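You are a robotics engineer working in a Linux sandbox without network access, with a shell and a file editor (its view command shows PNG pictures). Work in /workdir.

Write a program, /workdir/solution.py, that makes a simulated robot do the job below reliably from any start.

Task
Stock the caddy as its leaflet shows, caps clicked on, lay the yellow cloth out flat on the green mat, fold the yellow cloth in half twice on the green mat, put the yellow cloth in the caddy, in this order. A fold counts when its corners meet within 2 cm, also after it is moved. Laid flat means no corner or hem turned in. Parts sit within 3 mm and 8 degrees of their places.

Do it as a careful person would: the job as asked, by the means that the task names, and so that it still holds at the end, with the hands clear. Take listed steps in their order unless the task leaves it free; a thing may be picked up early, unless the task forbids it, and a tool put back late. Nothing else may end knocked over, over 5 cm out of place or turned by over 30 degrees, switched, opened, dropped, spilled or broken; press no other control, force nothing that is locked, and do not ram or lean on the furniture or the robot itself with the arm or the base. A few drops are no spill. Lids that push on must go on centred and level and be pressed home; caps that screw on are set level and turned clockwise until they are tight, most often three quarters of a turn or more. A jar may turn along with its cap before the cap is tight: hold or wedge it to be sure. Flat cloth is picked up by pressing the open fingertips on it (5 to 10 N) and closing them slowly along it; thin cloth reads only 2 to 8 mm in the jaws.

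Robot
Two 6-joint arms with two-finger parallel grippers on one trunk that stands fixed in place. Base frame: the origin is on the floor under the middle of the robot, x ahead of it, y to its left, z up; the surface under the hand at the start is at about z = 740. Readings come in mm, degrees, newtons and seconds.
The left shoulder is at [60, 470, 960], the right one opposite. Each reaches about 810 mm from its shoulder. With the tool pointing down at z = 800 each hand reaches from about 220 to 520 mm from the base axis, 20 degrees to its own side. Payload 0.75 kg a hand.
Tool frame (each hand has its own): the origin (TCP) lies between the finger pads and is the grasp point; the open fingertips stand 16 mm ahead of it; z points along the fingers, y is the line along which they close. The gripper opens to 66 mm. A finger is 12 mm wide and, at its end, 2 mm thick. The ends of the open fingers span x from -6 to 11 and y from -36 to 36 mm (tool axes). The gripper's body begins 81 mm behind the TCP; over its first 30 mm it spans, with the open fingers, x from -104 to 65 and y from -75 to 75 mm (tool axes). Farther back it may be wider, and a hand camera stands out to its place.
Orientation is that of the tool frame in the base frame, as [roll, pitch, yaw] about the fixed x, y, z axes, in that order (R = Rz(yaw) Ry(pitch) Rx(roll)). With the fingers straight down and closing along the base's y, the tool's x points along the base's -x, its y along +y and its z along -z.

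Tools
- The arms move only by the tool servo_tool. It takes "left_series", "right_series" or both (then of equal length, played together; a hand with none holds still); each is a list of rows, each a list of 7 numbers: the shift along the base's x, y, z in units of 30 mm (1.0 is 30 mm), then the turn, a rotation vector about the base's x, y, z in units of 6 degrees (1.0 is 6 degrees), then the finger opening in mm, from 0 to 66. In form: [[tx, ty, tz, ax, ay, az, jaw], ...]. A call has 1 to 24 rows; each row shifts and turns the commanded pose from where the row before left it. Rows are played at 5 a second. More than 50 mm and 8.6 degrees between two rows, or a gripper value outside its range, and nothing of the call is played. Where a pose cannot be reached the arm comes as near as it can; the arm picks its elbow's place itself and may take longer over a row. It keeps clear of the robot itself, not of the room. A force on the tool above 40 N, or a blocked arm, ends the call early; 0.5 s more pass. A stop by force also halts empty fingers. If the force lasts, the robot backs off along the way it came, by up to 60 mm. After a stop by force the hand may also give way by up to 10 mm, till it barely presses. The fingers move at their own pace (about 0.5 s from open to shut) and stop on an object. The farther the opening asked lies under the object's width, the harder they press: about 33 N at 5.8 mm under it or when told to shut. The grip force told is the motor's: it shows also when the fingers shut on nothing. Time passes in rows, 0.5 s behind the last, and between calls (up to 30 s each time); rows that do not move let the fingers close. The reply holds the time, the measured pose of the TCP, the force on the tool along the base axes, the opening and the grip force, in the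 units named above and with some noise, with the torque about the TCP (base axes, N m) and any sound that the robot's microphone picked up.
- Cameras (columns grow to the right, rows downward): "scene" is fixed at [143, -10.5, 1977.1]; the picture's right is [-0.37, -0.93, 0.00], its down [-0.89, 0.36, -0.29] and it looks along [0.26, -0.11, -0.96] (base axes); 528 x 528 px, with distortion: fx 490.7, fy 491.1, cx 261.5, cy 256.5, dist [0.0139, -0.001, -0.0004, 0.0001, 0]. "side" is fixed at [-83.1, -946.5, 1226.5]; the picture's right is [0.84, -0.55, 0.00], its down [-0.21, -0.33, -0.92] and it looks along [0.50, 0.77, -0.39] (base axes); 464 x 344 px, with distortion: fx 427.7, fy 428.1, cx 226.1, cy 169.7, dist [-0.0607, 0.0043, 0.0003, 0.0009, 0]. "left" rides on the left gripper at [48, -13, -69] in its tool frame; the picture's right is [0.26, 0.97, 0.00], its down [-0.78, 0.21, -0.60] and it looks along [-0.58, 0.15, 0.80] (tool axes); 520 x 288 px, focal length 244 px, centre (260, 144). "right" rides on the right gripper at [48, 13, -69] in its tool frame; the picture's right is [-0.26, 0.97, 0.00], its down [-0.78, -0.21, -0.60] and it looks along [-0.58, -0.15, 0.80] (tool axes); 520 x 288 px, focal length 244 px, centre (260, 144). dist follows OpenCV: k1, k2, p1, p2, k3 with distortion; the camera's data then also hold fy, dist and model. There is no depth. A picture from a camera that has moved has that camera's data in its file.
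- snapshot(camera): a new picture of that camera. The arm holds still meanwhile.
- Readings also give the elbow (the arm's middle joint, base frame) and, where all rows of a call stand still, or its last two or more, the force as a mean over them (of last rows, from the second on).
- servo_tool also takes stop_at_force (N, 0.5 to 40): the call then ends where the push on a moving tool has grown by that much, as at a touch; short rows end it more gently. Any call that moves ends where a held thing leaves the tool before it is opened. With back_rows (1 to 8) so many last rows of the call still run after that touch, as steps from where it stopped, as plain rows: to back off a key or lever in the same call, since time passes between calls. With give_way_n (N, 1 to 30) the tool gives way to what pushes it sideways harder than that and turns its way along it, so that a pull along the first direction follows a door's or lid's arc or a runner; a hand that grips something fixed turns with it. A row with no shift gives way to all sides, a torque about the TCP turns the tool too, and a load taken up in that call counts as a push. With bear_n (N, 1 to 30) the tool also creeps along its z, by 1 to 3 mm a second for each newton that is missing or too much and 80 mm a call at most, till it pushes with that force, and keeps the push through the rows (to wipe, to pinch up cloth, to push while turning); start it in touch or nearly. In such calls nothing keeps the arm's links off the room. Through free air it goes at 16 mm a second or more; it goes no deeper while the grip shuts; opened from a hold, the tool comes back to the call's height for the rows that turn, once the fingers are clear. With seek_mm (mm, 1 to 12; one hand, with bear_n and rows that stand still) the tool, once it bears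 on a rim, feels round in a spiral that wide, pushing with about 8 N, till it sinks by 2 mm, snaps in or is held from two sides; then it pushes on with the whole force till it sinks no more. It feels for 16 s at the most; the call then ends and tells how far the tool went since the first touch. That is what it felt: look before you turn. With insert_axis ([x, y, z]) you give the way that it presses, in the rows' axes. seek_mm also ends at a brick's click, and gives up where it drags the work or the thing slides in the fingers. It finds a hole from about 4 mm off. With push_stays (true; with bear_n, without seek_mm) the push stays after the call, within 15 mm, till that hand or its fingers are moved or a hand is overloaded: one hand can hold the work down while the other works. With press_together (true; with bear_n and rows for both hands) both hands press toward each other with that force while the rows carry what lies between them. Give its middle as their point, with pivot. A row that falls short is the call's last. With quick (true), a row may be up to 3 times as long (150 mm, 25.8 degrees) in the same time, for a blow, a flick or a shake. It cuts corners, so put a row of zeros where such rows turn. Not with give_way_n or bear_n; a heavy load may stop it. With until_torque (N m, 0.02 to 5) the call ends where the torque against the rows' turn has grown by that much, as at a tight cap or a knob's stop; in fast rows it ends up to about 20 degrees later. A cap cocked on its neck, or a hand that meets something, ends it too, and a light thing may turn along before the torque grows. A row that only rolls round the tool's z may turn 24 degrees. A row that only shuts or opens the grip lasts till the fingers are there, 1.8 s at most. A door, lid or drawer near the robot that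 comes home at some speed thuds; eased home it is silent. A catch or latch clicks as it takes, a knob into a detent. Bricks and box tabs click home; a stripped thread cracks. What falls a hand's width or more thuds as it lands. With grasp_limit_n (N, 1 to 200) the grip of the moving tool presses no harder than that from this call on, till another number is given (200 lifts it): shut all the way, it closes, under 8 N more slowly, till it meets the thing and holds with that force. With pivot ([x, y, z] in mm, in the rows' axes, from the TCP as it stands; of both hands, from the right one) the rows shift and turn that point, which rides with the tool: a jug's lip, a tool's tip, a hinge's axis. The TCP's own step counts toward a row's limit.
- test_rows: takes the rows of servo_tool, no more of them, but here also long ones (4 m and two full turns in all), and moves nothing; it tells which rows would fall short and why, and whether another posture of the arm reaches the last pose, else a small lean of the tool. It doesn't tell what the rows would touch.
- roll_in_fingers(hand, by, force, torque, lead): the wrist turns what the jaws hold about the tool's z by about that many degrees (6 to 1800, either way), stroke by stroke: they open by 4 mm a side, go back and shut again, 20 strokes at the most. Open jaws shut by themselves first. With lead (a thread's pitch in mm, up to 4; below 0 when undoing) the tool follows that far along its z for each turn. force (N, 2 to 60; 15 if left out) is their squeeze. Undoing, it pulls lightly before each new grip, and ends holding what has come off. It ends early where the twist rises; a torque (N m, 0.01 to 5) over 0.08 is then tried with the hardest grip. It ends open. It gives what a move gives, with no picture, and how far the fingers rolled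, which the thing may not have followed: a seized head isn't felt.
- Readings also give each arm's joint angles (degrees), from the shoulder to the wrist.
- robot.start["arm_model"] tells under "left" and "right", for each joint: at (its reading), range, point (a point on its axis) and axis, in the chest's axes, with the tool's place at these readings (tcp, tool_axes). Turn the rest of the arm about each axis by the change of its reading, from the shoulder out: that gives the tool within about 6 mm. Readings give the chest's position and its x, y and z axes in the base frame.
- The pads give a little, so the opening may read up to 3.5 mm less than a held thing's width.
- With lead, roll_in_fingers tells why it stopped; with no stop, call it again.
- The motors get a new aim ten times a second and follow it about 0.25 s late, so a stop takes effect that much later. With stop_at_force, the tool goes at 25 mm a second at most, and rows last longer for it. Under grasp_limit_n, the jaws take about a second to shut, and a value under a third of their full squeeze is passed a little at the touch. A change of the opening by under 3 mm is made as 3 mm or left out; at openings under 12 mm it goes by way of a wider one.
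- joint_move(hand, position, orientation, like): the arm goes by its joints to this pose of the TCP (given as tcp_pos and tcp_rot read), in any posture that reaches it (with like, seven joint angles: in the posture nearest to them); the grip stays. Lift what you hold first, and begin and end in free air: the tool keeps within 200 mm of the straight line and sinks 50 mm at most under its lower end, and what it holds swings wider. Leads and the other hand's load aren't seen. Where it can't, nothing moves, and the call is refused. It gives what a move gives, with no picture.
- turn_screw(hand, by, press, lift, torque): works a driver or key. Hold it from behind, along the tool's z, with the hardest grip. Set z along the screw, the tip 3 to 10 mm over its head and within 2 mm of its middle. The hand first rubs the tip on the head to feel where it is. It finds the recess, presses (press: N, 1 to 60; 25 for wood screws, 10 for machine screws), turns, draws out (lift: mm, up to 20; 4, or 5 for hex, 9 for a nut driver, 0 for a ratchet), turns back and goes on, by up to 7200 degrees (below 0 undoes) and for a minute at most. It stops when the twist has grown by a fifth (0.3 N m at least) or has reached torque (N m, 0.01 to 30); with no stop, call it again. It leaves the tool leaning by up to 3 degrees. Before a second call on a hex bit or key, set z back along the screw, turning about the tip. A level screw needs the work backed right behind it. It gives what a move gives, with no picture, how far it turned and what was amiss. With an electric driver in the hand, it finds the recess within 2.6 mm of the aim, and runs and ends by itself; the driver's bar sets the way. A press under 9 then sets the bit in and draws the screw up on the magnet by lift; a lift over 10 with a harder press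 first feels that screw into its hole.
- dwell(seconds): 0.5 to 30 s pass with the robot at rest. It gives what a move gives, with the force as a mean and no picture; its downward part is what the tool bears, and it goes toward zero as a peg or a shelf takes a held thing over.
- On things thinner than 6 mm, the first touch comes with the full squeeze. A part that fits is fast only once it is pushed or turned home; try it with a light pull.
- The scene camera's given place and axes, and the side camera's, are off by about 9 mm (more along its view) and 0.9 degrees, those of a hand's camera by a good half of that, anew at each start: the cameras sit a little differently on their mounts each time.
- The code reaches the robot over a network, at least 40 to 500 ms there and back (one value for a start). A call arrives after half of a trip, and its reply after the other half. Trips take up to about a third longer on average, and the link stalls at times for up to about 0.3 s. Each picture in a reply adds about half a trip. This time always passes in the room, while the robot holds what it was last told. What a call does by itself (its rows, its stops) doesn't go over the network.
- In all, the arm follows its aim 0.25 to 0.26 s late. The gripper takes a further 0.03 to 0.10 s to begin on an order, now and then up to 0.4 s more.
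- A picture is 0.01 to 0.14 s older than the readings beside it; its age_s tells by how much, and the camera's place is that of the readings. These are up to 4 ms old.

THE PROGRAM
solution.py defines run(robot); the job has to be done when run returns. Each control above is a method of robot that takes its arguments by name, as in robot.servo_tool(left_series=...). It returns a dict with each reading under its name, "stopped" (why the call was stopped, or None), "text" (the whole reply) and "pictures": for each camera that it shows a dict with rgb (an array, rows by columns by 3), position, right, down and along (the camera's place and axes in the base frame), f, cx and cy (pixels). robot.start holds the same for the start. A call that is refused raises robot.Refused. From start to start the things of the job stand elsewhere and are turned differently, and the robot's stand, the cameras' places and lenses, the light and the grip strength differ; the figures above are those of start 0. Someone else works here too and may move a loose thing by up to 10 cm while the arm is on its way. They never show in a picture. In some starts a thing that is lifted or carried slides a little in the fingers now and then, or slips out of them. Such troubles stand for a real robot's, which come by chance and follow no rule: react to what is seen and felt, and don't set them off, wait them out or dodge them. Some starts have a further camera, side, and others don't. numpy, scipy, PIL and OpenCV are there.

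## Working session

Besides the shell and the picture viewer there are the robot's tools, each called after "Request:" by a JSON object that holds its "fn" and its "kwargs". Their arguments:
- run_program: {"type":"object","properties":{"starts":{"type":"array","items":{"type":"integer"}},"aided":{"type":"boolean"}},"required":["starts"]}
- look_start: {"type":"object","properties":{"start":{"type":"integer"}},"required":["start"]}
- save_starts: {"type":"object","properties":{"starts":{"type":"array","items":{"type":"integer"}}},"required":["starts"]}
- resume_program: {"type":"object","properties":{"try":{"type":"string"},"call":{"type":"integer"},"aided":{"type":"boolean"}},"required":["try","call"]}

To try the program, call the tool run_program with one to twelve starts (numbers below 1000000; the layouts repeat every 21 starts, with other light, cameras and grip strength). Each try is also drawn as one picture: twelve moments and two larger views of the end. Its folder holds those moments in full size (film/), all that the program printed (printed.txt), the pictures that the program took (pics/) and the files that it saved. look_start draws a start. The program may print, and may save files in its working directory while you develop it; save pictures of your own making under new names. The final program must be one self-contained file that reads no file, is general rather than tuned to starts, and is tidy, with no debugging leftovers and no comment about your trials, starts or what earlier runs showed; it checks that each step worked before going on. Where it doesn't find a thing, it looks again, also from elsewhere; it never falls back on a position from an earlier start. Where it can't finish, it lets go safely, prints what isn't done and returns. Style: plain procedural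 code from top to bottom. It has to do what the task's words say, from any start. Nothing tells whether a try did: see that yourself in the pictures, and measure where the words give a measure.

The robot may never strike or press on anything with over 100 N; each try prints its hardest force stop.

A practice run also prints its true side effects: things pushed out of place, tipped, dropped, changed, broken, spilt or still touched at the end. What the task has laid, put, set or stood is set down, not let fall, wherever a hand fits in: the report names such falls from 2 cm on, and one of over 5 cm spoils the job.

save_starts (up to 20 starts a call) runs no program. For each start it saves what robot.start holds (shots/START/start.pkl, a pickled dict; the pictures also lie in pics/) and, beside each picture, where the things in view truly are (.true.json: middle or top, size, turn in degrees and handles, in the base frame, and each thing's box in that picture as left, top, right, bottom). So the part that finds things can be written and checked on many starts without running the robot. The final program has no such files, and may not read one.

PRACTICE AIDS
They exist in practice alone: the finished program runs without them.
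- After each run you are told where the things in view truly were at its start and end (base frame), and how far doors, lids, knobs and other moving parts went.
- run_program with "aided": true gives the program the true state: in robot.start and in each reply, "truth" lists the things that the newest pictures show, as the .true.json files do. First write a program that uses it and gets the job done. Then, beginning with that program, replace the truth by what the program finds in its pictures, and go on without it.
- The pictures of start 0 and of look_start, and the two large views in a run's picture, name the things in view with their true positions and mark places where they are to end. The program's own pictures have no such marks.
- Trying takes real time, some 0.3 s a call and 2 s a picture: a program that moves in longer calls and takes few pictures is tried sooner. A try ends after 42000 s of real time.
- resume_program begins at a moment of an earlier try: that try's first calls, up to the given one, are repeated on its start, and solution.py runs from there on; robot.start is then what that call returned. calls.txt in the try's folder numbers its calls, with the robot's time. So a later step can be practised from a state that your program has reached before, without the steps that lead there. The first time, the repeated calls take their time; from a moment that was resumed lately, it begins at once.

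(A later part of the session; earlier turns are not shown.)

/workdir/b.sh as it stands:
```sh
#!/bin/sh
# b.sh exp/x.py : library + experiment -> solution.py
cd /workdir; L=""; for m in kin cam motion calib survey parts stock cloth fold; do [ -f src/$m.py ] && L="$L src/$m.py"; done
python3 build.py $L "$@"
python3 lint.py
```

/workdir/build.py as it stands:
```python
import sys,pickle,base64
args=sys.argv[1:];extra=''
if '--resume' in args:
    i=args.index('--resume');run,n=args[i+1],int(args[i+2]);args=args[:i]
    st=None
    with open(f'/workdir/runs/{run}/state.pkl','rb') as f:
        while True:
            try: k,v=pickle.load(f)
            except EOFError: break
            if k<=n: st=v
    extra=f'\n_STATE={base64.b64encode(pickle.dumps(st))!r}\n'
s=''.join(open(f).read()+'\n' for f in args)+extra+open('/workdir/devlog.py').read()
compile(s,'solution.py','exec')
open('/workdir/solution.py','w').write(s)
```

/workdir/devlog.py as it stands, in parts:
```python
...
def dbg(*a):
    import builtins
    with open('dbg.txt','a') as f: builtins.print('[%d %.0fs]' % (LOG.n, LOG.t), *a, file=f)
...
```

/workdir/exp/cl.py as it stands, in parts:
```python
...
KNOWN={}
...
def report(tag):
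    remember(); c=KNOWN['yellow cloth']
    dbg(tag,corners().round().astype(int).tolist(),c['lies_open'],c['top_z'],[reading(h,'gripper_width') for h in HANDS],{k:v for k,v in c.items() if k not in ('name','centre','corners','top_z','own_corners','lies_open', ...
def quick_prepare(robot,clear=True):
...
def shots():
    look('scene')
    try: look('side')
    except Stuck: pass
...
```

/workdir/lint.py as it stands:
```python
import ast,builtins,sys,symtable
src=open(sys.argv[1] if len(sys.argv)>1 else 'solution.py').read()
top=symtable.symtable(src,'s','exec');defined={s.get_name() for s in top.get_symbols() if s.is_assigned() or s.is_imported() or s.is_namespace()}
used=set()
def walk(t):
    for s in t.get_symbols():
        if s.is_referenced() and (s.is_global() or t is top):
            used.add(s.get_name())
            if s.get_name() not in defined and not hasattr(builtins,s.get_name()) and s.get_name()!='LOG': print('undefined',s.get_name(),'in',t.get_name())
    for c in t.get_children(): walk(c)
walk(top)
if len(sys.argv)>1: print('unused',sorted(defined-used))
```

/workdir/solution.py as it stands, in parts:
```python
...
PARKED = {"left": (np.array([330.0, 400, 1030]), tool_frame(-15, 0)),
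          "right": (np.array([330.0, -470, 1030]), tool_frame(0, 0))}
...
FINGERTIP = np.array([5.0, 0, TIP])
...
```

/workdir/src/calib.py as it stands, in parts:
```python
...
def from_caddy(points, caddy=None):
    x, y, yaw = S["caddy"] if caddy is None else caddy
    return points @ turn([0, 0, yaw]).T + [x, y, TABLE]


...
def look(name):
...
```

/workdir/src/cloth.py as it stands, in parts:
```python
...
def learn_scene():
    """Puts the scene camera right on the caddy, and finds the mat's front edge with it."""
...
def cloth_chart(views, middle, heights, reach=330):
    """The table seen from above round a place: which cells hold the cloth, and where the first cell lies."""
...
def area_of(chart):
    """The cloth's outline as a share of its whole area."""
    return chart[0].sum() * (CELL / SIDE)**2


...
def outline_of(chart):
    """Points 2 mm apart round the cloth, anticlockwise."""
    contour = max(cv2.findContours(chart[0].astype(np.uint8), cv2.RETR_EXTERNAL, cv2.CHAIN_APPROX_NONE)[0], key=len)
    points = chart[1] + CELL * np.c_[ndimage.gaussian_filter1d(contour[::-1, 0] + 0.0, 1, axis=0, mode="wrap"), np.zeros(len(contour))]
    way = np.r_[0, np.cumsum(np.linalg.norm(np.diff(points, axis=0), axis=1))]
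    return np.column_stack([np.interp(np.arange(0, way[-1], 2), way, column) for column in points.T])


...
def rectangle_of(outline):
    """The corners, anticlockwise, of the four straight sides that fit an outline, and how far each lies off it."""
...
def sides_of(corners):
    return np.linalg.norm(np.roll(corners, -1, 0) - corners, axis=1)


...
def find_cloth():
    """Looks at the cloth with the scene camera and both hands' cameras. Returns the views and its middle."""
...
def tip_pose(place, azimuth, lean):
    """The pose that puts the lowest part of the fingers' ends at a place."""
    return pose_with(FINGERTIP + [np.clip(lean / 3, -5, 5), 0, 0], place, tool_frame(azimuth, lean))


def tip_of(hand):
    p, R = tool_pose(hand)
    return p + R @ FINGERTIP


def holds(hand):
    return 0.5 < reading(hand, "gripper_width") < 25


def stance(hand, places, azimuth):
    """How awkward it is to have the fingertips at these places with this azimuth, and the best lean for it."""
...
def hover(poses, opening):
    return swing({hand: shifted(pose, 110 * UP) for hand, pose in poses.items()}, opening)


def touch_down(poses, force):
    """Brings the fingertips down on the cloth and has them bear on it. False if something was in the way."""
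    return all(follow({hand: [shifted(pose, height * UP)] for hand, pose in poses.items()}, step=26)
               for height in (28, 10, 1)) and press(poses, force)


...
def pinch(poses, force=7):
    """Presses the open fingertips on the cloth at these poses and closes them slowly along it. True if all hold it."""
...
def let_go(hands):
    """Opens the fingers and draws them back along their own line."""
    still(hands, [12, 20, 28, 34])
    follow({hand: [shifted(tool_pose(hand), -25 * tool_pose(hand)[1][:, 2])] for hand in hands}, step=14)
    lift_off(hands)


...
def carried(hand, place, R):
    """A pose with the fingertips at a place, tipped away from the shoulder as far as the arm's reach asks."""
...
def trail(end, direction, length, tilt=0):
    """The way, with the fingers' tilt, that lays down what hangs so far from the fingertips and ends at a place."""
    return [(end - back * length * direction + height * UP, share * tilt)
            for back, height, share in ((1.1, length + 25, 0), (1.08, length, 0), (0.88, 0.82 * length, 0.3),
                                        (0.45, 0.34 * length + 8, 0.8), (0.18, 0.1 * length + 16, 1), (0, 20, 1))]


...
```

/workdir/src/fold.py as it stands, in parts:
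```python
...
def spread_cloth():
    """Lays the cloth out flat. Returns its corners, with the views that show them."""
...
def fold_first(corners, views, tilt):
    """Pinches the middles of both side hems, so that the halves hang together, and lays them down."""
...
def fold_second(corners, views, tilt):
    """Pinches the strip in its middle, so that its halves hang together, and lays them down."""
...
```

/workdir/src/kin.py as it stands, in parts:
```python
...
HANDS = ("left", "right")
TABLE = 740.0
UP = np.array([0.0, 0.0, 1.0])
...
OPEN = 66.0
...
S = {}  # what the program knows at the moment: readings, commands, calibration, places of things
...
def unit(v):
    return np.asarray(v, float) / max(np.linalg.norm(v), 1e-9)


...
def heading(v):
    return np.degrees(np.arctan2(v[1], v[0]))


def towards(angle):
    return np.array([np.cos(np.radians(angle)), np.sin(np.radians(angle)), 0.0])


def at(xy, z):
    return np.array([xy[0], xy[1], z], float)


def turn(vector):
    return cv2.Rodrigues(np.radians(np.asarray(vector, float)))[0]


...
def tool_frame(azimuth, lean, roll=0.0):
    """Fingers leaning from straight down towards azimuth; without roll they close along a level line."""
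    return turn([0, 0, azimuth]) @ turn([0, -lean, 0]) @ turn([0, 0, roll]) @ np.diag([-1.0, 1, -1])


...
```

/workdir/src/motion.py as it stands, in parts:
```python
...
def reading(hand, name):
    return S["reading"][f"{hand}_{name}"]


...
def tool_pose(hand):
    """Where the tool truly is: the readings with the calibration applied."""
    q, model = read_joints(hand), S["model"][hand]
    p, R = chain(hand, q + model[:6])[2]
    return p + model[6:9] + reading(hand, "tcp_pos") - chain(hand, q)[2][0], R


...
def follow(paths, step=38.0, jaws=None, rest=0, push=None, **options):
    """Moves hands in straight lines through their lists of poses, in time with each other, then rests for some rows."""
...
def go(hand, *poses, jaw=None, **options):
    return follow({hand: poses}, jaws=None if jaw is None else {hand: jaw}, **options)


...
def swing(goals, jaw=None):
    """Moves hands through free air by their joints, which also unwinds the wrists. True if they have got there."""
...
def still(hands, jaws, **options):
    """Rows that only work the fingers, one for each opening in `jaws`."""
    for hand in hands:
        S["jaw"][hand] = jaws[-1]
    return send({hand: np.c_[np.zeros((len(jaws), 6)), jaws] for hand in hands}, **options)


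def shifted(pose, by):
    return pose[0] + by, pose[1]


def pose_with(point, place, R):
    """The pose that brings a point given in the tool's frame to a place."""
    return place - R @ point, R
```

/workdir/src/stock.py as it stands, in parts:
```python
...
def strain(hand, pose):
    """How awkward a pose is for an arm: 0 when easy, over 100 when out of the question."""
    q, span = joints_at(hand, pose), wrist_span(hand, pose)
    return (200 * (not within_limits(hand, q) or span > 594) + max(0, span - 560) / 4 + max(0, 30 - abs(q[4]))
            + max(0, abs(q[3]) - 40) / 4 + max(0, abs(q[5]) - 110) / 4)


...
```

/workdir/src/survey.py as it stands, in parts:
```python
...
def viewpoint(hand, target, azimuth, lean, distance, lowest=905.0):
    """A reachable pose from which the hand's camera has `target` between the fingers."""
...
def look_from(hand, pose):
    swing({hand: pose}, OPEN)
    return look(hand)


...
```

```bash
cd /workdir && cat src/calib.py && cat cv.py cs.py && cat exp/e6.py
```

```text
# ---------------------------------------------------------------- colours

def hue_sat_val(view):
    """Hue in degrees, saturation and brightness, with the camera's colour cast taken out once it is known."""
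    if "hsv" not in view:
        rgb = view["rgb"].astype(np.float32) * S["gain"].get(view["name"], np.ones(3)).astype(np.float32) / 255
        view["hsv"] = cv2.split(cv2.cvtColor(cv2.GaussianBlur(rgb, (0, 0), 0.7), cv2.COLOR_RGB2HSV))
    return view["hsv"]


def ramp(value, low, high):
    return np.clip((value - low) / (high - low), 0, 1)


def hue_near(hue, middle, width, soft=4.0):
    return ramp(width - np.abs(wrap(hue - middle)), -soft, soft)


def mat_colour(view):
    hue, sat, val = hue_sat_val(view)
    return hue_near(hue, 152, 35) * ramp(sat, 0.15, 0.25) * ramp(val, 0.1, 0.16)


def mat_brightness(view):
    on_mat = mat_colour(view) > 0.9
    return float(np.median(hue_sat_val(view)[2][on_mat])) if on_mat.sum() > 200 else 0.4


# ---------------------------------------------------------------- the caddy, and calibration on it

# In the caddy's own frame: origin under its middle, x towards the rack.
CADDY_LOW, CADDY_HIGH = np.array([-133.0, -100, 0]), np.array([133.0, 100, 28])
RACK_LOW, RACK_HIGH = np.array([72.0, -97, 4]), np.array([130.0, 97, 26])
TRAY_MIDDLE = np.array([-29.0, 0, 4])
MODEL_SPREAD = np.array([1.2, 0.8, 0.8, 2.5, 2.5, 2.5, 14, 5, 3, 0.4, 0.4, 0.4, 4, 4, 7])


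def from_caddy(points, caddy=None):
    x, y, yaw = S["caddy"] if caddy is None else caddy
    return points @ turn([0, 0, yaw]).T + [x, y, TABLE]


def to_caddy(points, caddy=None):
    x, y, yaw = S["caddy"] if caddy is None else caddy
    return (points - [x, y, TABLE]) @ turn([0, 0, yaw])


def camera_in_tool(hand):
    side = 1 if hand == "right" else -1
    u, _, v = np.linalg.svd([[-0.2557 * side, -0.7759, -0.5768], [0.9668, -0.205 * side, -0.1526 * side],
                             [0, -0.5967, 0.8025]])
    return {"R": u @ v, "t": np.array([48, 12.7 * side, -69.5])}


def finger_outline(opening):
    """Samples of the fingertips' edges that the hand's own camera sees, in the tool's frame."""
    out = []
    for side in (-1, 1):
        y = opening / 2
        far, near = np.array([0.1, side * (y + 0.35), 16]), np.array([10.0, side * (y + 0.55), 16.4])
        inner, outer = np.array([-0.347, side * 0.09, -1]), np.array([0.216, side * 0.4, -1])
        back = near + [0, side * 0.5, 0]
        out += [line_samples(far + inner, far + 25 * inner, [-1, -side, 0], 2),
                line_samples(0.9 * far + 0.1 * near, 0.15 * far + 0.85 * near, [0, -side, 3], 1),
                line_samples(back + outer, back + 19 * outer, [1, side, 1], 2)]
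    return np.vstack(out)


def clear_of_fingers(view, opening):
    camera = nudged(dict(view, **camera_in_tool(view["name"])), S["model"][view["name"]][9:])
    hidden = np.zeros(view["rgb"].shape[:2], np.uint8)
    for side in (-1, 1):
        finger = np.array([[0, 0, 16], [10, 1, 16.5], [-24, 6, -54], [22, 22, -26], [28, 24, -40], [27, 24, -52],
                           [27, 4, -52], [-20, 25, -54]])
        pixels = project(camera, (finger + [0, opening / 2, 0]) * [1, side, 1])
        cv2.fillConvexPoly(hidden, cv2.convexHull(np.clip(pixels, -3000, 3000).astype(np.int32)), 1)
    margin = 9 if view["name"] in S["gain"] else 31
    return (1 - cv2.dilate(hidden, np.ones((margin, margin), np.uint8))).astype(np.float32)


def calibrated(raw, model):
    """A hand camera's view put right by a model: six joint offsets, a shift, and the camera's seat."""
    axes, points, _ = raw["chain"]
    view = nudged(raw, model[9:])
    for axis, point, offset in list(zip(axes, points, model))[::-1]:
        R = turn(axis * offset)
        view["R"], view["t"] = R @ view["R"], point + R @ (view["t"] - point)
    view["t"] = view["t"] + model[6:9]
    return view


def look(name):
    raw = raw_view(name, call("snapshot", camera=name)["pictures"][name])
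    if name not in HANDS:
        return nudged(raw, S["model"][name])
    raw["chain"] = chain(name, read_joints(name))
    raw["free"] = clear_of_fingers(raw, reading(name, "gripper_width"))
    return dict(calibrated(raw, S["model"][name]), raw=raw)


def fit_mount(hand, views):
    """Finds how the camera sits on the hand from the outline of the open fingers."""
    background = np.max([view["rgb"].max(2) for view in views], 0)
    image = cv2.GaussianBlur(np.minimum(background, 130).astype(np.float32), (0, 0), 0.7)
    camera = dict(views[0], **camera_in_tool(hand), free=np.ones(image.shape, np.float32))
    samples, x = finger_outline(OPEN), np.zeros(6)
    for radius in (40, 25, 12, 6, 3):
        pixels, normals, found = find_edges(nudged(camera, x), image, samples, radius, 6)
        edges = samples[found, :3], pixels[found], normals[found]
        x = least_squares(lambda x: np.r_[softened(edge_errors(nudged(camera, x), *edges), radius / 6),
                                          0.5 * x / MODEL_SPREAD[9:]], x).x
    S["model"][hand][9:] = x
    S["fingers"][hand] = camera, edges


def softened(errors, scale):
    """Errors whose squares grow ever more slowly beyond `scale`, so that strays count little."""
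    return np.sign(errors) * scale * np.sqrt(np.log1p((errors / scale)**2))


def grid(xs, ys, z):
    return np.array([[x, y, z] for x in xs for y in ys], float)


def caddy_patches(view):
    """Pairs of points on and round the caddy and a map of the colour that belongs there."""
    _, sat, val = hue_sat_val(view)
    level = mat_brightness(view)
    white = ramp(sat, 0.28, 0.18) * ramp(val, 0.9 * level, 1.2 * level)
    dark = ramp(val, 0.75 * level, 0.55 * level) * ramp(sat, 0.6, 0.45)
    around = np.vstack([grid(np.linspace(-130, 110, 8), (-116, 116), 10), grid([-152], np.linspace(-90, 90, 6), 10)])
    patches = [(grid(np.linspace(-120, 52, 6), np.linspace(-88, 88, 6), 8), white),
               (grid((80, 101, 122), np.linspace(-88, 88, 8), 27), dark), (around, mat_colour(view))]
    return [(points, np.where(view["free"] > 0, cv2.blur(colour, (3, 3)), 0.4)) for points, colour in patches]


def search_caddy(view, near=(520.0, -150.0, 0.0), within=330):
    """The caddy's place (x, y, yaw) that best explains a view, and its score from 0 to 1."""
    patches = caddy_patches(view)
    best, score = np.array(near), 0.0
    for reach, step, yaws in ((within, 15, np.arange(-24, 25, 8)), (16, 4, np.arange(-6, 7, 2))):
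        shifts = grid(*[np.arange(-reach, reach + 1, step)] * 2, 0)
        centre, score = best, 0.0
        for yaw in yaws:
            caddy = centre + [0, 0, yaw]
            scores = np.mean([sample(colour, project(view, from_caddy(points, caddy) + shifts[:, None]), 0.3, 0).mean(1)
                              for points, colour in patches], 0)
            if scores.max() > score:
                best, score = caddy + shifts[scores.argmax()], scores.max()
    return best, score


def aimed_at_caddy(view, reach, count):
    """The view with its camera turned so that the caddy appears where it is known to be: the likeliest ways."""
    patches = [(from_caddy(points), colour) for points, colour in caddy_patches(view)]
    angles = np.linspace(-reach, reach, 13)
    turns = np.array([[a, b, c, 0, 0, 0] for a in angles for b in angles for c in angles[2:11:2]])
    scores = np.array([sum(sample(colour, project(nudged(view, x), points), 0.4, 0).mean() for points, colour in patches)
                       for x in turns])
    chosen = []
    for _ in range(count):
        x = turns[scores.argmax()]
        scores[np.linalg.norm(turns - x, axis=1) < 0.35 * reach] = 0
        chosen.append(nudged(view, x))
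    return chosen


def greenness(view):
    rgb = view["rgb"] * S["gain"].get(view["name"], np.ones(3))
    return cv2.GaussianBlur((rgb[..., 1] - rgb[..., 0]).astype(np.float32), (0, 0), 0.7)


def brightness(view):
    return cv2.GaussianBlur(view["rgb"].min(2).astype(np.float32), (0, 0), 0.6)


def caddy_edges(view, radius, caddy=None):
    """Points of the caddy's outline and the rack's, in the caddy's frame, with their pixels and normals."""
    eye = to_caddy(view["t"], caddy)
    shell, rack = box_outline(CADDY_LOW, CADDY_HIGH, eye, 6), box_outline(RACK_LOW, RACK_HIGH, eye, 4)
    at_rim = eye + (rack[:, :3] - eye) * ((CADDY_HIGH[2] - eye[2]) / (rack[:, 2:3] - eye[2]))
    hidden = (np.abs(at_rim[:, :2]) > RACK_HIGH[:2] + 0.5).any(1)
    rack[hidden & (rack[:, 0] > RACK_LOW[0]), 2] = CADDY_HIGH[2]
    rack = rack[~hidden | (rack[:, 0] > RACK_LOW[0]) & (rack[:, 5] == 0)]
    R = turn([0, 0, (S["caddy"] if caddy is None else caddy)[2]])
    edges = []
    for samples, image, least in ((shell, greenness(view), 5), (rack, brightness(view), 10)):
        placed = np.c_[from_caddy(samples[:, :3], caddy), samples[:, 3:6] @ R.T, samples[:, 6:] @ R.T]
        pixels, normals, found = find_edges(view, image, placed, radius, least)
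        edges.append((samples[found, :3], pixels[found], normals[found]))
    return tuple(np.vstack(column) for column in zip(*edges))


def fitted_to_caddy(view, radii, spread=(3, 3, 3, 12, 12, 12)):
    """The view with its camera moved so that the caddy's outline fits, and the edges that agree."""
    x = np.zeros(6)
    for radius in radii:
        points, pixels, normals = caddy_edges(nudged(view, x), radius)
        placed = from_caddy(points)
        x = least_squares(lambda x: np.r_[softened(edge_errors(nudged(view, x), placed, pixels, normals), radius / 5),
                                          x / spread], x).x
    good = np.abs(edge_errors(nudged(view, x), placed, pixels, normals)) < 1.0
    return nudged(view, x), (points[good], pixels[good], normals[good])


def adjust(hand, sightings, free_caddy, scale=1.0):
    """Fits a hand's model, and if asked the caddy's place, to the edges seen in several views."""
    camera, fingers = S["fingers"][hand]

    def errors(x):
        caddy = S["caddy"] + x[15:] * free_caddy
        seen = [edge_errors(calibrated(raw, x[:15]), from_caddy(points, caddy), pixels, normals)
                for raw, (points, pixels, normals) in sightings]
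        return np.r_[0.35 * softened(np.concatenate(seen), scale),
                     softened(edge_errors(nudged(camera, x[9:15]), *fingers), 0.5),
                     0.6 * x[:15] / MODEL_SPREAD, 0.001 * x[15:]]

    x = least_squares(errors, np.r_[S["model"][hand], 0, 0, 0], x_scale="jac").x
    S["model"][hand], S["caddy"] = x[:15], S["caddy"] + x[15:] * free_caddy


def learn_colour_cast(name, views):
    floor = from_caddy(grid(np.linspace(-95, 40, 8), np.linspace(-65, 65, 8), 4))
    seen = []
    for view in views:
        pixels = project(view, floor)
        rgb = np.stack([sample(view["rgb"][..., c], pixels, order=0) for c in range(3)], 1).astype(float)
        seen += [c / c.mean() for c, free in zip(rgb, sample(view["free"], pixels, order=0))
                 if free and 0.7 * c.max() < c.min() and 90 < c.max() < 250]
    S["gain"][name] = 1 / np.median(seen, 0) if len(seen) > 10 else np.ones(3)


def calibrate_from(hand, views, free_caddy):
    """Calibrates an arm from its camera's views of the caddy. Returns the number of views that fit well."""
    raws = [view["raw"] for view in views]
    fit_mount(hand, raws)
    S["gain"][hand] = np.ones(3)
    for raw in raws:
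        raw["free"] = clear_of_fingers(raw, OPEN)
    sightings = []
    for raw in raws:
        view = calibrated(raw, S["model"][hand])
        fits = [fitted_to_caddy(v, (9, 6, 4, 2.5))[1] for v in [view] + aimed_at_caddy(view, 8, 3)]
        sightings.append((raw, max(fits, key=lambda edges: len(edges[0]))))
    for scale in (20, 2):
        adjust(hand, [sighting for sighting in sightings if len(sighting[1][0]) > 60] or sightings, free_caddy, scale)
    for radius in (4, 2.5):
        sightings = [(raw, caddy_edges(calibrated(raw, S["model"][hand]), radius)) for raw in raws]
        adjust(hand, sightings, free_caddy)
    views = [calibrated(raw, S["model"][hand]) for raw in raws]
    learn_colour_cast(hand, views)
    agreeing = [(np.abs(edge_errors(view, from_caddy(points), pixels, normals)) < 1).sum()
                for view, (_, (points, pixels, normals)) in zip(views, sightings)]
    dbg("calib", hand, S["model"][hand].round(1), S["caddy"].round(1), np.array(agreeing), np.array([len(s[1][0]) for s in sightings]), S["gain"][hand].round(2).tolist())
    return views, sum(count > 60 for count in agreeing)


def begin(robot):
    S.clear()
    S.update(robot=robot, reading=robot.start, sounds="", gain={}, fingers={}, jaw={hand: OPEN for hand in HANDS},
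             play={hand: np.zeros(6) for hand in HANDS}, push={hand: np.zeros(3) for hand in HANDS},
             model={"left": np.zeros(15), "right": np.zeros(15), "scene": np.zeros(6), "side": np.zeros(6)})

from dev import *
import sys
# cv.py RUN START [from to] : scene/side strip -> v/a.jpg, hand cams -> v/b.jpg
r=f'runs/{sys.argv[1]}_start{sys.argv[2]}';a=int(sys.argv[3]) if len(sys.argv)>3 else 0;b=int(sys.argv[4]) if len(sys.argv)>4 else 1e9
P=[p for p in pics(r) if a<=p['n']<=b]
def zoom(p,c,half):
    import numpy as np
    d=(np.array(c)-p['position']);u=p['f']*(d@p['right'])/(d@p['along'])+p['cx'];v=p['f']*(d@p['down'])/(d@p['along'])+p['cy'];h=half*p['f']/(d@p['along'])
    M=np.array([[150/h,0,150-u*150/h],[0,150/h,130-v*150/h]]);return cv2.warpAffine(p['rgb'],M,(300,260),flags=cv2.INTER_CUBIC)
import pickle
cy=float(sys.argv[5]) if len(sys.argv)>5 else 0
A=[p for p in P if p['cam']=='side'];B=[p for p in P if p['cam']=='scene']
n=min(max(len(B),1),7)
B=B+[None]*(-len(B)%n)
ims=[zoom(p,(440,cy,760),270) if p else np.zeros((260,300,3),np.uint8) for p in B]+[zoom(p,(440,cy,830),260) for p in A]
if ims: montage(ims,'v/a.jpg',cols=n,labels=[p['n'] if p else '' for p in B+A])
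H=[p for p in P if p['cam'] in('left','right')]
if H: montage([up(p) for p in H],'v/b.jpg',cols=4,scale=.75,labels=[str(p['n'])+p['cam'] for p in H])
import sys,re
f=open(f'/workdir/runs/{sys.argv[1]}_start{sys.argv[2]}/dbg.txt').read();a=int(sys.argv[3]) if len(sys.argv)>3 else 0;b=int(sys.argv[4]) if len(sys.argv)>4 else 1e9
f=re.sub(r'\n(?!\[\d+ \d+s\])',' ',f)
for l in f.split('\n'):
    m=re.match(r'\[(\d+) (\d+)s\] (.*)',l)
    if not m or not a<=int(m[1])<=b or m[3].startswith(('calib','w ')): continue
    t=re.sub(r'\s+',' ',re.sub(r'STOP.*?(held thing|joint \d|stretched|other arm|body|limit at \d+|blocked).*',r'STOP \1',m[3]).replace('array','').replace('[ ','[').replace(',','').replace("'",'').replace('np.float64','')).replace('[ ','[').replace('] [','|').strip()
    print(m[1],t[:230])
NAMES=dict(bottle='blue spray bottle',tube='swab tube',brush='yellow dusting brush',puffer='red air puffer',cap='orange spray cap',lid='green swab lid')
def true_off(name):
    t,c=true(NAMES[name]),true('white cleaning')
    if t and c: return (np.array(t['centre'])-c['centre'])[:2]-HOLES[CLOSES.get(name,name)],t['centre'][2]-height_of(name)/2-740-SEAT_HEIGHT[name],t.get('tilt')
def run(robot):
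    prepare(robot)
    for name in PROFILES:
        try:
            stock(name)
        except Stuck as e:
            print(e); break
        look("right")
        dbg("DONE", name, true_off(name))
    rise("right", 890)
    look_from("right", viewpoint("right", seat_of("brush") + 50 * UP, 10, 15, 260))
```

```bash
cd /workdir
cat > exp/tr.py <<'EOF'
def see(tag, heights=FLAT):
    views, middle = find_cloth()
    chart = cloth_chart(views, middle, heights)
    cs, flaw = rectangle_of(outline_of(chart))
    report(tag); dbg("  area", round(area_of(chart), 2), "flaw", round(flaw, 1), sides_of(cs).round(), cs[:, :2].round().tolist())
    return cs, views
def side_of(cs, direction):
    mids = (cs + np.roll(cs, -1, 0)) / 2
    i = np.argmax(mids @ direction)
    return mids[i], np.cross(UP, unit(cs[(i + 1) % 4] - cs[i]))
def scoop(hand, edge, inward, tilt, depth, az, opening=OPEN):
    R = turn(tilt * np.cross(inward, UP)) @ tool_frame(az, 0)
    low = FINGERTIP + [0, -np.sign(R[2, 1]) * opening / 2, 0]
    pose = pose_with(low, edge - 14 * inward, R)
    dbg('scoop strain', strain(hand, pose))
    ok = hover({hand: pose}, opening) and touch_down({hand: pose}, 3)
    follow({hand: [shifted(tool_pose(hand), (14 + depth) * inward)]}, step=8, push=-3 * UP)
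    p, R = tool_pose(hand); dbg('scooped', ok, p + R @ low - edge)
    look(hand); shots()
    still([hand], [50, 35, 20, 8, 0, 0], grasp_limit_n=200)
    dbg('width', reading(hand, 'gripper_width'))
    return holds(hand)
def to_caddy_lay(tilt, length=125, x_end=-82):
    hand = 'right'
    tip, R = tip_of(hand), tool_pose(hand)[1]
    end = from_caddy(np.array([x_end, 0, 4.])); yaw = S['caddy'][2]
    way = [(place, turn(-by * towards(yaw + 90)) @ tool_frame(yaw + 90, 0)) for place, by in trail(end, towards(yaw + 180), length, tilt)]
    high = TABLE + 205
    go(hand, carried(hand, tip + 60 * UP, R), carried(hand, at(tip, high), way[0][1]), step=22); shots()
    go(hand, carried(hand, at(way[0][0], high) - [25, 0, 0], way[0][1]), carried(hand, *way[0]), step=24); shots(); report('hang')
    go(hand, *[carried(hand, *s) for s in way[1:]], step=18); shots(); report('laid')
    let_go([hand]); swing(PARKED, OPEN); shots()
    look_from('right', viewpoint('right', from_caddy(np.array([-29., 0, 10])), 20, 0, 330)); report('END')
def transfer(cs, kind):
    swing({'left': PARKED['left']})
    if kind == 'a':
        edge, inward = side_of(cs, towards(180)); place = edge + 22 * inward; az = heading(inward) + 90
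        poses = {'right': tip_pose(place, az, stance('right', [place], az)[1])}
        hover(poses, OPEN); pinch(poses, 9)
    elif kind == 'b':
        edge, inward = side_of(cs, towards(180)); scoop('right', edge, inward, 48, 22, heading(inward) + 90)
    else:
        edge, inward = side_of(cs, towards(-90)); scoop('right', edge, inward, 48, 22, heading(inward) + 90)
    to_caddy_lay(25)
EOF
cat > exp/c9.py <<'EOF'
def run(robot):
    quick_prepare(robot); learn_scene(); n = KNOWN['start']
    k = [0,1,2,3,5,6,7,9,10,11,13,14,15,17,19].index(n)
    tilt = (0, 30)[k % 2]
    try:
        try:
            cs, views = spread_cloth()
        except Stuck as e:
            print(e); cs, views = see('gave up')
            if sides_of(cs).min() < 255: return
        print('flat')
        dbg('fold1', tilt, fold_first(cs, views, tilt)); shots(); let_go(HANDS)
        cs, views = see('FOLD1', (6,))
        dbg('fold2', fold_second(cs, views, tilt)); shots(); let_go(['left'])
        cs, views = see('FOLD2', (10,))
        dbg('transfer', 'abc'[k % 3]); transfer(cs, 'abc'[k % 3])
    except Stuck as e:
        print(e)
EOF
./b.sh exp/tab.py exp/cl.py exp/tr.py exp/c9.py
```

```text
undefined _STATE in restore
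```

Request:
{"fn": "run_program", "kwargs": {"starts": [1,2,3,5,6,9,11,13], "aided": true}}

```text
start 1: the program ran to its end; ended at 615 s after 327 calls; force stops 0; side effects: none; picture: runs/021_start1/film.png
truly, at the start (base frame, mm): blue spray bottle middle [412.0, -444.0, 793.0], turned 9.0 degrees; swab tube middle [510.0, -413.0, 781.0], turned 136.0 degrees; yellow dusting brush middle [323.0, -205.0, 785.0], turned -73.0 degrees; red air puffer middle [404.0, 41.0, 796.0], turned -85.0 degrees; orange spray cap middle [329.0, -28.0, 752.0], turned -75.0 degrees; green swab lid middle [328.0, -149.0, 748.0], turned 165.0 degrees; yellow cloth middle [509.0, -32.0, 756.0], its own corners [[458.0, 3.0, 741.0], [438.0, -77.0, 749.0], [621.0, -75.0, 741.0], [522.0, 33.0, 741.0]], 27% lying open; green mat top [574.0, 16.0, 740.0], turned -90.0 degrees; caddy top [471.0, -260.0, 744.0], turned -90.0 degrees; white cleaning caddy middle [500.0, -260.0, 754.0], turned -90.0 degrees
truly, at the end (base frame, mm): blue spray bottle middle [412.0, -444.0, 793.0], turned 9.0 degrees; swab tube middle [510.0, -413.0, 781.0], turned 136.0 degrees; yellow dusting brush middle [341.0, -155.0, 747.0], turned 115.0 degrees; red air puffer middle [572.0, -563.0, 763.0], turned 15.0 degrees; orange spray cap middle [486.0, -537.0, 752.0], turned 136.0 degrees; green swab lid middle [487.0, -492.0, 748.0], turned 106.0 degrees; yellow cloth middle [410.0, -21.0, 758.0], its own corners [[335.0, -56.0, 741.0], [450.0, 76.0, 748.0], [451.0, -74.0, 746.0], [450.0, -62.0, 741.0]], 23% lying open; green mat top [574.0, 16.0, 740.0], turned -90.0 degrees; caddy top [471.0, -260.0, 744.0], turned -90.0 degrees; white cleaning caddy middle [500.0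, -260.0, 754.0], turned -90.0 degrees; brass thumb nut middle [357.0, -570.0, 750.0], turned -90.0 degrees; burnt processor middle [262.0, -583.0, 755.0], turned -90.0 degrees; pink chip rest middle [262.0, -583.0, 746.0], turned -90.0 degrees; finned aluminium block middle [447.0, -598.0, 757.0], turned -86.0 degrees; white data lead middle [392.0, 722.0, 743.0]; brass thumb nut middle [357.0, -626.0, 750.0], turned -90.0 degrees
[251 492s] the cloth could not be laid out flat
[256 499s] flat

start 2: the program ran to its end; ended at 385 s after 210 calls; force stops 0; side effects: none; picture: runs/021_start2/film.png
truly, at the start (base frame, mm): blue spray bottle middle [427.0, 68.0, 793.0], turned 163.0 degrees; swab tube middle [472.0, -370.0, 781.0], turned -32.0 degrees; yellow dusting brush middle [280.0, -174.0, 785.0], turned -78.0 degrees; red air puffer middle [368.0, -4.0, 796.0], turned 71.0 degrees; orange spray cap middle [292.0, -382.0, 752.0], turned -180.0 degrees; green swab lid middle [316.0, -304.0, 748.0], turned 39.0 degrees; yellow cloth middle [538.0, 10.0, 758.0], its own corners [[502.0, 43.0, 741.0], [480.0, -34.0, 747.0], [645.0, -58.0, 741.0], [556.0, 65.0, 741.0]], 24% lying open; green mat top [574.0, 65.0, 740.0], turned -90.0 degrees; caddy top [471.0, -210.0, 744.0], turned -90.0 degrees; white cleaning caddy middle [500.0, -210.0, 754.0], turned -90.0 degrees
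truly, at the end (base frame, mm): blue spray bottle middle [516.0, -446.0, 755.0], turned 92.0 degrees; swab tube middle [469.0, -327.0, 771.0], turned -16.0 degrees; yellow dusting brush middle [280.0, -174.0, 785.0], turned -78.0 degrees; red air puffer middle [471.0, -367.0, 787.0], turned 9.0 degrees; orange spray cap middle [292.0, -382.0, 752.0], turned -180.0 degrees; green swab lid middle [316.0, -304.0, 748.0], turned 39.0 degrees; yellow cloth middle [400.0, 7.0, 757.0], its own corners [[437.0, -48.0, 741.0], [446.0, -48.0, 767.0], [422.0, 132.0, 755.0], [410.0, -63.0, 741.0]], 21% lying open; green mat top [574.0, 65.0, 740.0], turned -90.0 degrees; caddy top [471.0, -210.0, 744.0], turned -90.0 degrees; white cleaning caddy middle [500.0, -210.0, 754.0], turned -90.0 degrees; brass thumb nut middle [357.0, -520.0, 750.0], turned -90.0 degrees; burnt processor middle [262.0, -533.0, 755.0], turned -90.0 degrees; pink chip rest middle [262.0, -533.0, 746.0], turned -90.0 degrees; finned aluminium block middle [447.0, -548.0, 757.0], turned -86.0 degrees; brass thumb nut middle [357.0, -576.0, 750.0], turned -90.0 degrees; white data lead middle [392.0, 772.0, 743.0]
[142 271s] flat

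start 3: the program crashed; ended at 498 s after 233 calls; force stops 0; side effects: rig nut a was pushed out of place; picture: runs/021_start3/film.png
truly, at the start (base frame, mm): blue spray bottle middle [374.0, -201.0, 793.0], turned 73.0 degrees; swab tube middle [353.0, -400.0, 781.0], turned -75.0 degrees; yellow dusting brush middle [367.0, -288.0, 785.0], turned -96.0 degrees; red air puffer middle [504.0, -71.0, 796.0], turned 70.0 degrees; orange spray cap middle [372.0, 80.0, 752.0], turned 139.0 degrees; green swab lid middle [482.0, -410.0, 748.0], turned -130.0 degrees; yellow cloth middle [565.0, 8.0, 758.0], its own corners [[520.0, 42.0, 741.0], [475.0, -22.0, 754.0], [668.0, -53.0, 741.0], [560.0, 66.0, 755.0]], 27% lying open; green mat top [624.0, 15.0, 740.0], turned -90.0 degrees; caddy top [521.0, -260.0, 744.0], turned -90.0 degrees; white cleaning caddy middle [550.0, -260.0, 754.0], turned -90.0 degrees
truly, at the end (base frame, mm): blue spray bottle middle [623.0, -143.0, 793.0], turned 147.0 degrees; swab tube middle [353.0, -400.0, 781.0], turned -75.0 degrees; yellow dusting brush middle [367.0, -288.0, 785.0], turned -96.0 degrees; red air puffer middle [439.0, -576.0, 762.0], turned -24.0 degrees; orange spray cap middle [361.0, -537.0, 751.0], turned 91.0 degrees; green swab lid middle [482.0, -410.0, 748.0], turned -130.0 degrees; yellow cloth middle [447.0, 297.0, 755.0], its own corners [[474.0, 172.0, 791.0], [445.0, 180.0, 768.0], [440.0, 319.0, 744.0], [478.0, 419.0, 747.0]], 28% lying open; green mat top [624.0, 15.0, 740.0], turned -90.0 degrees; caddy top [523.0, -260.0, 744.0], turned -90.0 degrees; white data lead middle [442.0, 722.0, 743.0]; white cleaning caddy middle [552.0, -260.0, 754.0], turned -90.0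 degrees; blue network lead middle [517.0, 723.0, 743.0]
Traceback (most recent call last):
  File "solution.py", line 1914, in run
    _run(lg)
    ~~~~^^^^
  File "solution.py", line 1875, in run
    cs, views = spread_cloth()
                ~~~~~~~~~~~~^^
  File "solution.py", line 1716, in spread_cloth
    cost, poses, length = best_hem(chart, avoided)
                          ~~~~~~~~^^^^^^^^^^^^^^^^
  File "solution.py", line 1642, in best_hem
    total = cost + 0.5 * sum(grip[0] for grip in grips.values()) + 3 * max(0, 45 - hands_apart(poses))
                                                                                   ~~~~~~~~~~~^^^^^^^
  File "solution.py", line 1497, in hands_apart
    clouds = [GRIPPER[::3] @ R.T + p for p, R in poses.values()]
                                         ^^^^
TypeError: cannot unpack non-iterable NoneType object

start 5: the program ran to its end; ended at 491 s after 254 calls; force stops 0; side effects: none; picture: runs/021_start5/film.png
truly, at the start (base frame, mm): blue spray bottle middle [294.0, 38.0, 793.0], turned -24.0 degrees; swab tube middle [456.0, -414.0, 781.0], turned 94.0 degrees; yellow dusting brush middle [314.0, -206.0, 785.0], turned -88.0 degrees; red air puffer middle [491.0, -79.0, 796.0], turned 46.0 degrees; orange spray cap middle [314.0, -79.0, 752.0], turned -86.0 degrees; green swab lid middle [362.0, -398.0, 748.0], turned -97.0 degrees; yellow cloth middle [481.0, 24.0, 758.0], its own corners [[432.0, 59.0, 741.0], [399.0, -10.0, 747.0], [594.0, -38.0, 741.0], [481.0, 83.0, 748.0]], 28% lying open; green mat top [574.0, 15.0, 740.0], turned -90.0 degrees; caddy top [471.0, -260.0, 744.0], turned -90.0 degrees; white cleaning caddy middle [500.0, -260.0, 754.0], turned -90.0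 degrees
truly, at the end (base frame, mm): blue spray bottle middle [448.0, -536.0, 768.0], turned -15.0 degrees; swab tube middle [456.0, -414.0, 781.0], turned 93.0 degrees; yellow dusting brush middle [582.0, -107.0, 747.0], turned 3.0 degrees; red air puffer middle [529.0, -436.0, 763.0], turned -64.0 degrees; orange spray cap middle [521.0, -476.0, 751.0], turned 98.0 degrees; green swab lid middle [362.0, -398.0, 748.0], turned -97.0 degrees; yellow cloth middle [465.0, -253.0, 763.0], its own corners [[521.0, -230.0, 745.0], [512.0, -181.0, 760.0], [480.0, -356.0, 745.0], [507.0, -293.0, 745.0]], 28% lying open; green mat top [574.0, 15.0, 740.0], turned -90.0 degrees; caddy top [471.0, -260.0, 744.0], turned -90.0 degrees; white cleaning caddy middle [500.0, -260.0, 754.0], turned -90.0 degrees; brass thumb nut middle [357.0, -570.0, 750.0], turned -90.0 degrees; burnt processor middle [262.0, -583.0, 755.0], turned -90.0 degrees; pink chip rest middle [262.0, -583.0, 746.0], turned -90.0 degrees; white data lead middle [392.0, 722.0, 743.0]; finned aluminium block middle [447.0, -600.0, 757.0], turned -87.0 degrees; brass thumb nut middle [357.0, -626.0, 750.0], turned -90.0 degrees
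[184 367s] flat

start 6: the program ran to its end; ended at 630 s after 346 calls; force stops 0; side effects: none; picture: runs/021_start6/film.png
truly, at the start (base frame, mm): blue spray bottle middle [288.0, -202.0, 793.0], turned -95.0 degrees; swab tube middle [374.0, -412.0, 781.0], turned -82.0 degrees; yellow dusting brush middle [292.0, -328.0, 785.0], turned -67.0 degrees; red air puffer middle [394.0, -41.0, 796.0], turned -152.0 degrees; orange spray cap middle [329.0, -424.0, 752.0], turned -143.0 degrees; green swab lid middle [361.0, -104.0, 748.0], turned 57.0 degrees; yellow cloth middle [506.0, 65.0, 756.0], its own corners [[463.0, 108.0, 741.0], [424.0, 38.0, 754.0], [586.0, -8.0, 741.0], [534.0, 128.0, 742.0]], 29% lying open; green mat top [574.0, 15.0, 740.0], turned -90.0 degrees; caddy top [471.0, -260.0, 744.0], turned -90.0 degrees; white cleaning caddy middle [500.0, -260.0, 754.0], turned -90.0 degrees; caddy leaflet middle [764.0, -210.0, 873.0], turned -95.0 degrees
truly, at the end (base frame, mm): blue spray bottle middle [288.0, -202.0, 793.0], turned -95.0 degrees; swab tube middle [374.0, -412.0, 781.0], turned -82.0 degrees; yellow dusting brush middle [292.0, -328.0, 785.0], turned -67.0 degrees; red air puffer middle [475.0, -549.0, 775.0], turned 169.0 degrees; orange spray cap middle [329.0, -424.0, 752.0], turned -143.0 degrees; green swab lid middle [578.0, -446.0, 748.0], turned 80.0 degrees; yellow cloth middle [405.0, -31.0, 756.0], its own corners [[437.0, -103.0, 749.0], [446.0, -76.0, 741.0], [392.0, -27.0, 741.0], [461.0, 72.0, 755.0]], 26% lying open; green mat top [574.0, 15.0, 740.0], turned -90.0 degrees; caddy top [471.0, -260.0, 744.0], turned -90.0 degrees; white cleaning caddy middle [500.0, -260.0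, 754.0], turned -90.0 degrees; brass thumb nut middle [357.0, -570.0, 750.0], turned -90.0 degrees; burnt processor middle [262.0, -583.0, 755.0], turned -90.0 degrees; pink chip rest middle [262.0, -583.0, 746.0], turned -90.0 degrees; finned aluminium block middle [447.0, -599.0, 757.0], turned -88.0 degrees; white data lead middle [392.0, 722.0, 743.0]; brass thumb nut middle [357.0, -626.0, 750.0], turned -90.0 degrees
[269 503s] the cloth could not be laid out flat
[274 509s] flat

start 9: the program ran to its end; ended at 673 s after 367 calls; force stops 0; side effects: none; picture: runs/021_start9/film.png
truly, at the start (base frame, mm): blue spray bottle middle [396.0, 22.0, 793.0], turned 56.0 degrees; swab tube middle [385.0, -441.0, 781.0], turned -100.0 degrees; yellow dusting brush middle [298.0, -294.0, 785.0], turned -74.0 degrees; red air puffer middle [264.0, 6.0, 796.0], turned 122.0 degrees; orange spray cap middle [295.0, -78.0, 752.0], turned 175.0 degrees; green swab lid middle [300.0, -350.0, 748.0], turned 98.0 degrees; yellow cloth middle [485.0, -70.0, 756.0], its own corners [[438.0, -37.0, 741.0], [412.0, -108.0, 745.0], [594.0, -115.0, 741.0], [481.0, 3.0, 743.0]], 28% lying open; green mat top [574.0, 15.0, 740.0], turned -90.0 degrees; caddy top [471.0, -260.0, 744.0], turned -90.0 degrees; white cleaning caddy middle [500.0, -260.0, 754.0], turned -90.0 degrees
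truly, at the end (base frame, mm): blue spray bottle middle [329.0, 52.0, 757.0], turned -69.0 degrees; swab tube middle [385.0, -441.0, 781.0], turned -100.0 degrees; yellow dusting brush middle [298.0, -294.0, 785.0], turned -74.0 degrees; red air puffer middle [473.0, -539.0, 768.0], turned 29.0 degrees; orange spray cap middle [478.0, -403.0, 751.0], turned 32.0 degrees; green swab lid middle [300.0, -350.0, 748.0], turned 98.0 degrees; yellow cloth middle [460.0, -266.0, 758.0], its own corners [[509.0, -305.0, 757.0], [521.0, -330.0, 745.0], [542.0, -231.0, 752.0], [449.0, -307.0, 745.0]], 28% lying open; green mat top [574.0, 15.0, 740.0], turned -90.0 degrees; caddy top [471.0, -260.0, 744.0], turned -90.0 degrees; white cleaning caddy middle [500.0, -260.0, 754.0], turned -90.0 degrees; brass thumb nut middle [357.0, -570.0, 750.0], turned -90.0 degrees; burnt processor middle [262.0, -583.0, 755.0], turned -90.0 degrees; pink chip rest middle [262.0, -583.0, 746.0], turned -90.0 degrees; finned aluminium block middle [447.0, -598.0, 757.0], turned -86.0 degrees; white data lead middle [392.0, 722.0, 743.0]; brass thumb nut middle [357.0, -626.0, 750.0], turned -90.0 degrees
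[292 552s] the cloth could not be laid out flat
[297 558s] flat

start 11: the program ran to its end; ended at 562 s after 287 calls; force stops 0; side effects: none; picture: runs/021_start11/film.png
truly, at the start (base frame, mm): blue spray bottle middle [450.0, 74.0, 793.0], turned 150.0 degrees; swab tube middle [314.0, -292.0, 781.0], turned -127.0 degrees; yellow dusting brush middle [338.0, -154.0, 785.0], turned -86.0 degrees; red air puffer middle [304.0, -84.0, 796.0], turned 10.0 degrees; orange spray cap middle [395.0, -321.0, 752.0], turned 42.0 degrees; green swab lid middle [393.0, -373.0, 748.0], turned -87.0 degrees; yellow cloth middle [474.0, 16.0, 760.0], its own corners [[421.0, 87.0, 741.0], [416.0, -20.0, 741.0], [573.0, -9.0, 741.0], [467.0, 85.0, 751.0]], 26% lying open; green mat top [574.0, 115.0, 740.0], turned -90.0 degrees; caddy top [471.0, -160.0, 744.0], turned -90.0 degrees; white cleaning caddy middle [500.0, -160.0, 754.0], turned -90.0 degrees
truly, at the end (base frame, mm): blue spray bottle middle [516.0, -401.0, 757.0], turned 83.0 degrees; swab tube middle [314.0, -292.0, 781.0], turned -127.0 degrees; yellow dusting brush middle [338.0, -154.0, 785.0], turned -86.0 degrees; red air puffer middle [478.0, -322.0, 762.0], turned -10.0 degrees; orange spray cap middle [395.0, -321.0, 752.0], turned 42.0 degrees; green swab lid middle [393.0, -373.0, 748.0], turned -87.0 degrees; yellow cloth middle [470.0, 283.0, 753.0], its own corners [[440.0, 464.0, 752.0], [424.0, 260.0, 769.0], [543.0, 169.0, 753.0], [498.0, 230.0, 764.0]], 28% lying open; green mat top [574.0, 115.0, 740.0], turned -90.0 degrees; caddy top [471.0, -160.0, 744.0], turned -90.0 degrees; white cleaning caddy middle [500.0, -160.0, 754.0], turned -90.0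 degrees; caddy leaflet middle [775.0, -113.0, 873.0], turned -90.0 degrees
[282 557s] the cloth could not be laid out flat

start 13: the program ran to its end; ended at 387 s after 219 calls; force stops 0; side effects: none; picture: runs/021_start13/film.png
truly, at the start (base frame, mm): blue spray bottle middle [504.0, 33.0, 793.0], turned 24.0 degrees; swab tube middle [326.0, -223.0, 781.0], turned 152.0 degrees; yellow dusting brush middle [424.0, -403.0, 785.0], turned -61.0 degrees; red air puffer middle [382.0, -82.0, 796.0], turned 68.0 degrees; orange spray cap middle [317.0, -281.0, 752.0], turned 93.0 degrees; green swab lid middle [374.0, -415.0, 748.0], turned -58.0 degrees; yellow cloth middle [426.0, 8.0, 758.0], its own corners [[401.0, 60.0, 741.0], [340.0, 4.0, 748.0], [508.0, -81.0, 741.0], [476.0, 65.0, 763.0]], 27% lying open; green mat top [574.0, 15.0, 740.0], turned -90.0 degrees; caddy top [471.0, -260.0, 744.0], turned -90.0 degrees; white cleaning caddy middle [500.0, -260.0, 754.0], turned -90.0 degrees; caddy leaflet middle [753.0, -246.0, 873.0], turned -90.0 degrees; brass thumb nut middle [357.0, -570.0, 750.0], turned -90.0 degrees
truly, at the end (base frame, mm): blue spray bottle middle [513.0, -511.0, 757.0], turned 75.0 degrees; swab tube middle [326.0, -223.0, 781.0], turned 152.0 degrees; yellow dusting brush middle [424.0, -403.0, 785.0], turned -61.0 degrees; red air puffer middle [514.0, -435.0, 762.0], turned 15.0 degrees; orange spray cap middle [317.0, -281.0, 752.0], turned 93.0 degrees; green swab lid middle [374.0, -415.0, 748.0], turned -58.0 degrees; yellow cloth middle [449.0, -277.0, 755.0], its own corners [[519.0, -349.0, 751.0], [510.0, -342.0, 748.0], [499.0, -291.0, 745.0], [515.0, -346.0, 756.0]],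 23% lying open; green mat top [574.0, 15.0, 740.0], turned -90.0 degrees; caddy top [471.0, -260.0, 744.0], turned -90.0 degrees; white cleaning caddy middle [500.0, -260.0, 754.0], turned -90.0 degrees; brass thumb nut middle [357.0, -570.0, 750.0], turned -90.0 degrees; burnt processor middle [262.0, -583.0, 755.0], turned -90.0 degrees; pink chip rest middle [262.0, -583.0, 746.0], turned -90.0 degrees; white data lead middle [392.0, 722.0, 743.0]; finned aluminium block middle [447.0, -598.0, 757.0], turned -86.0 degrees; brass thumb nut middle [357.0, -626.0, 750.0], turned -90.0 degrees
[149 285s] flat
```

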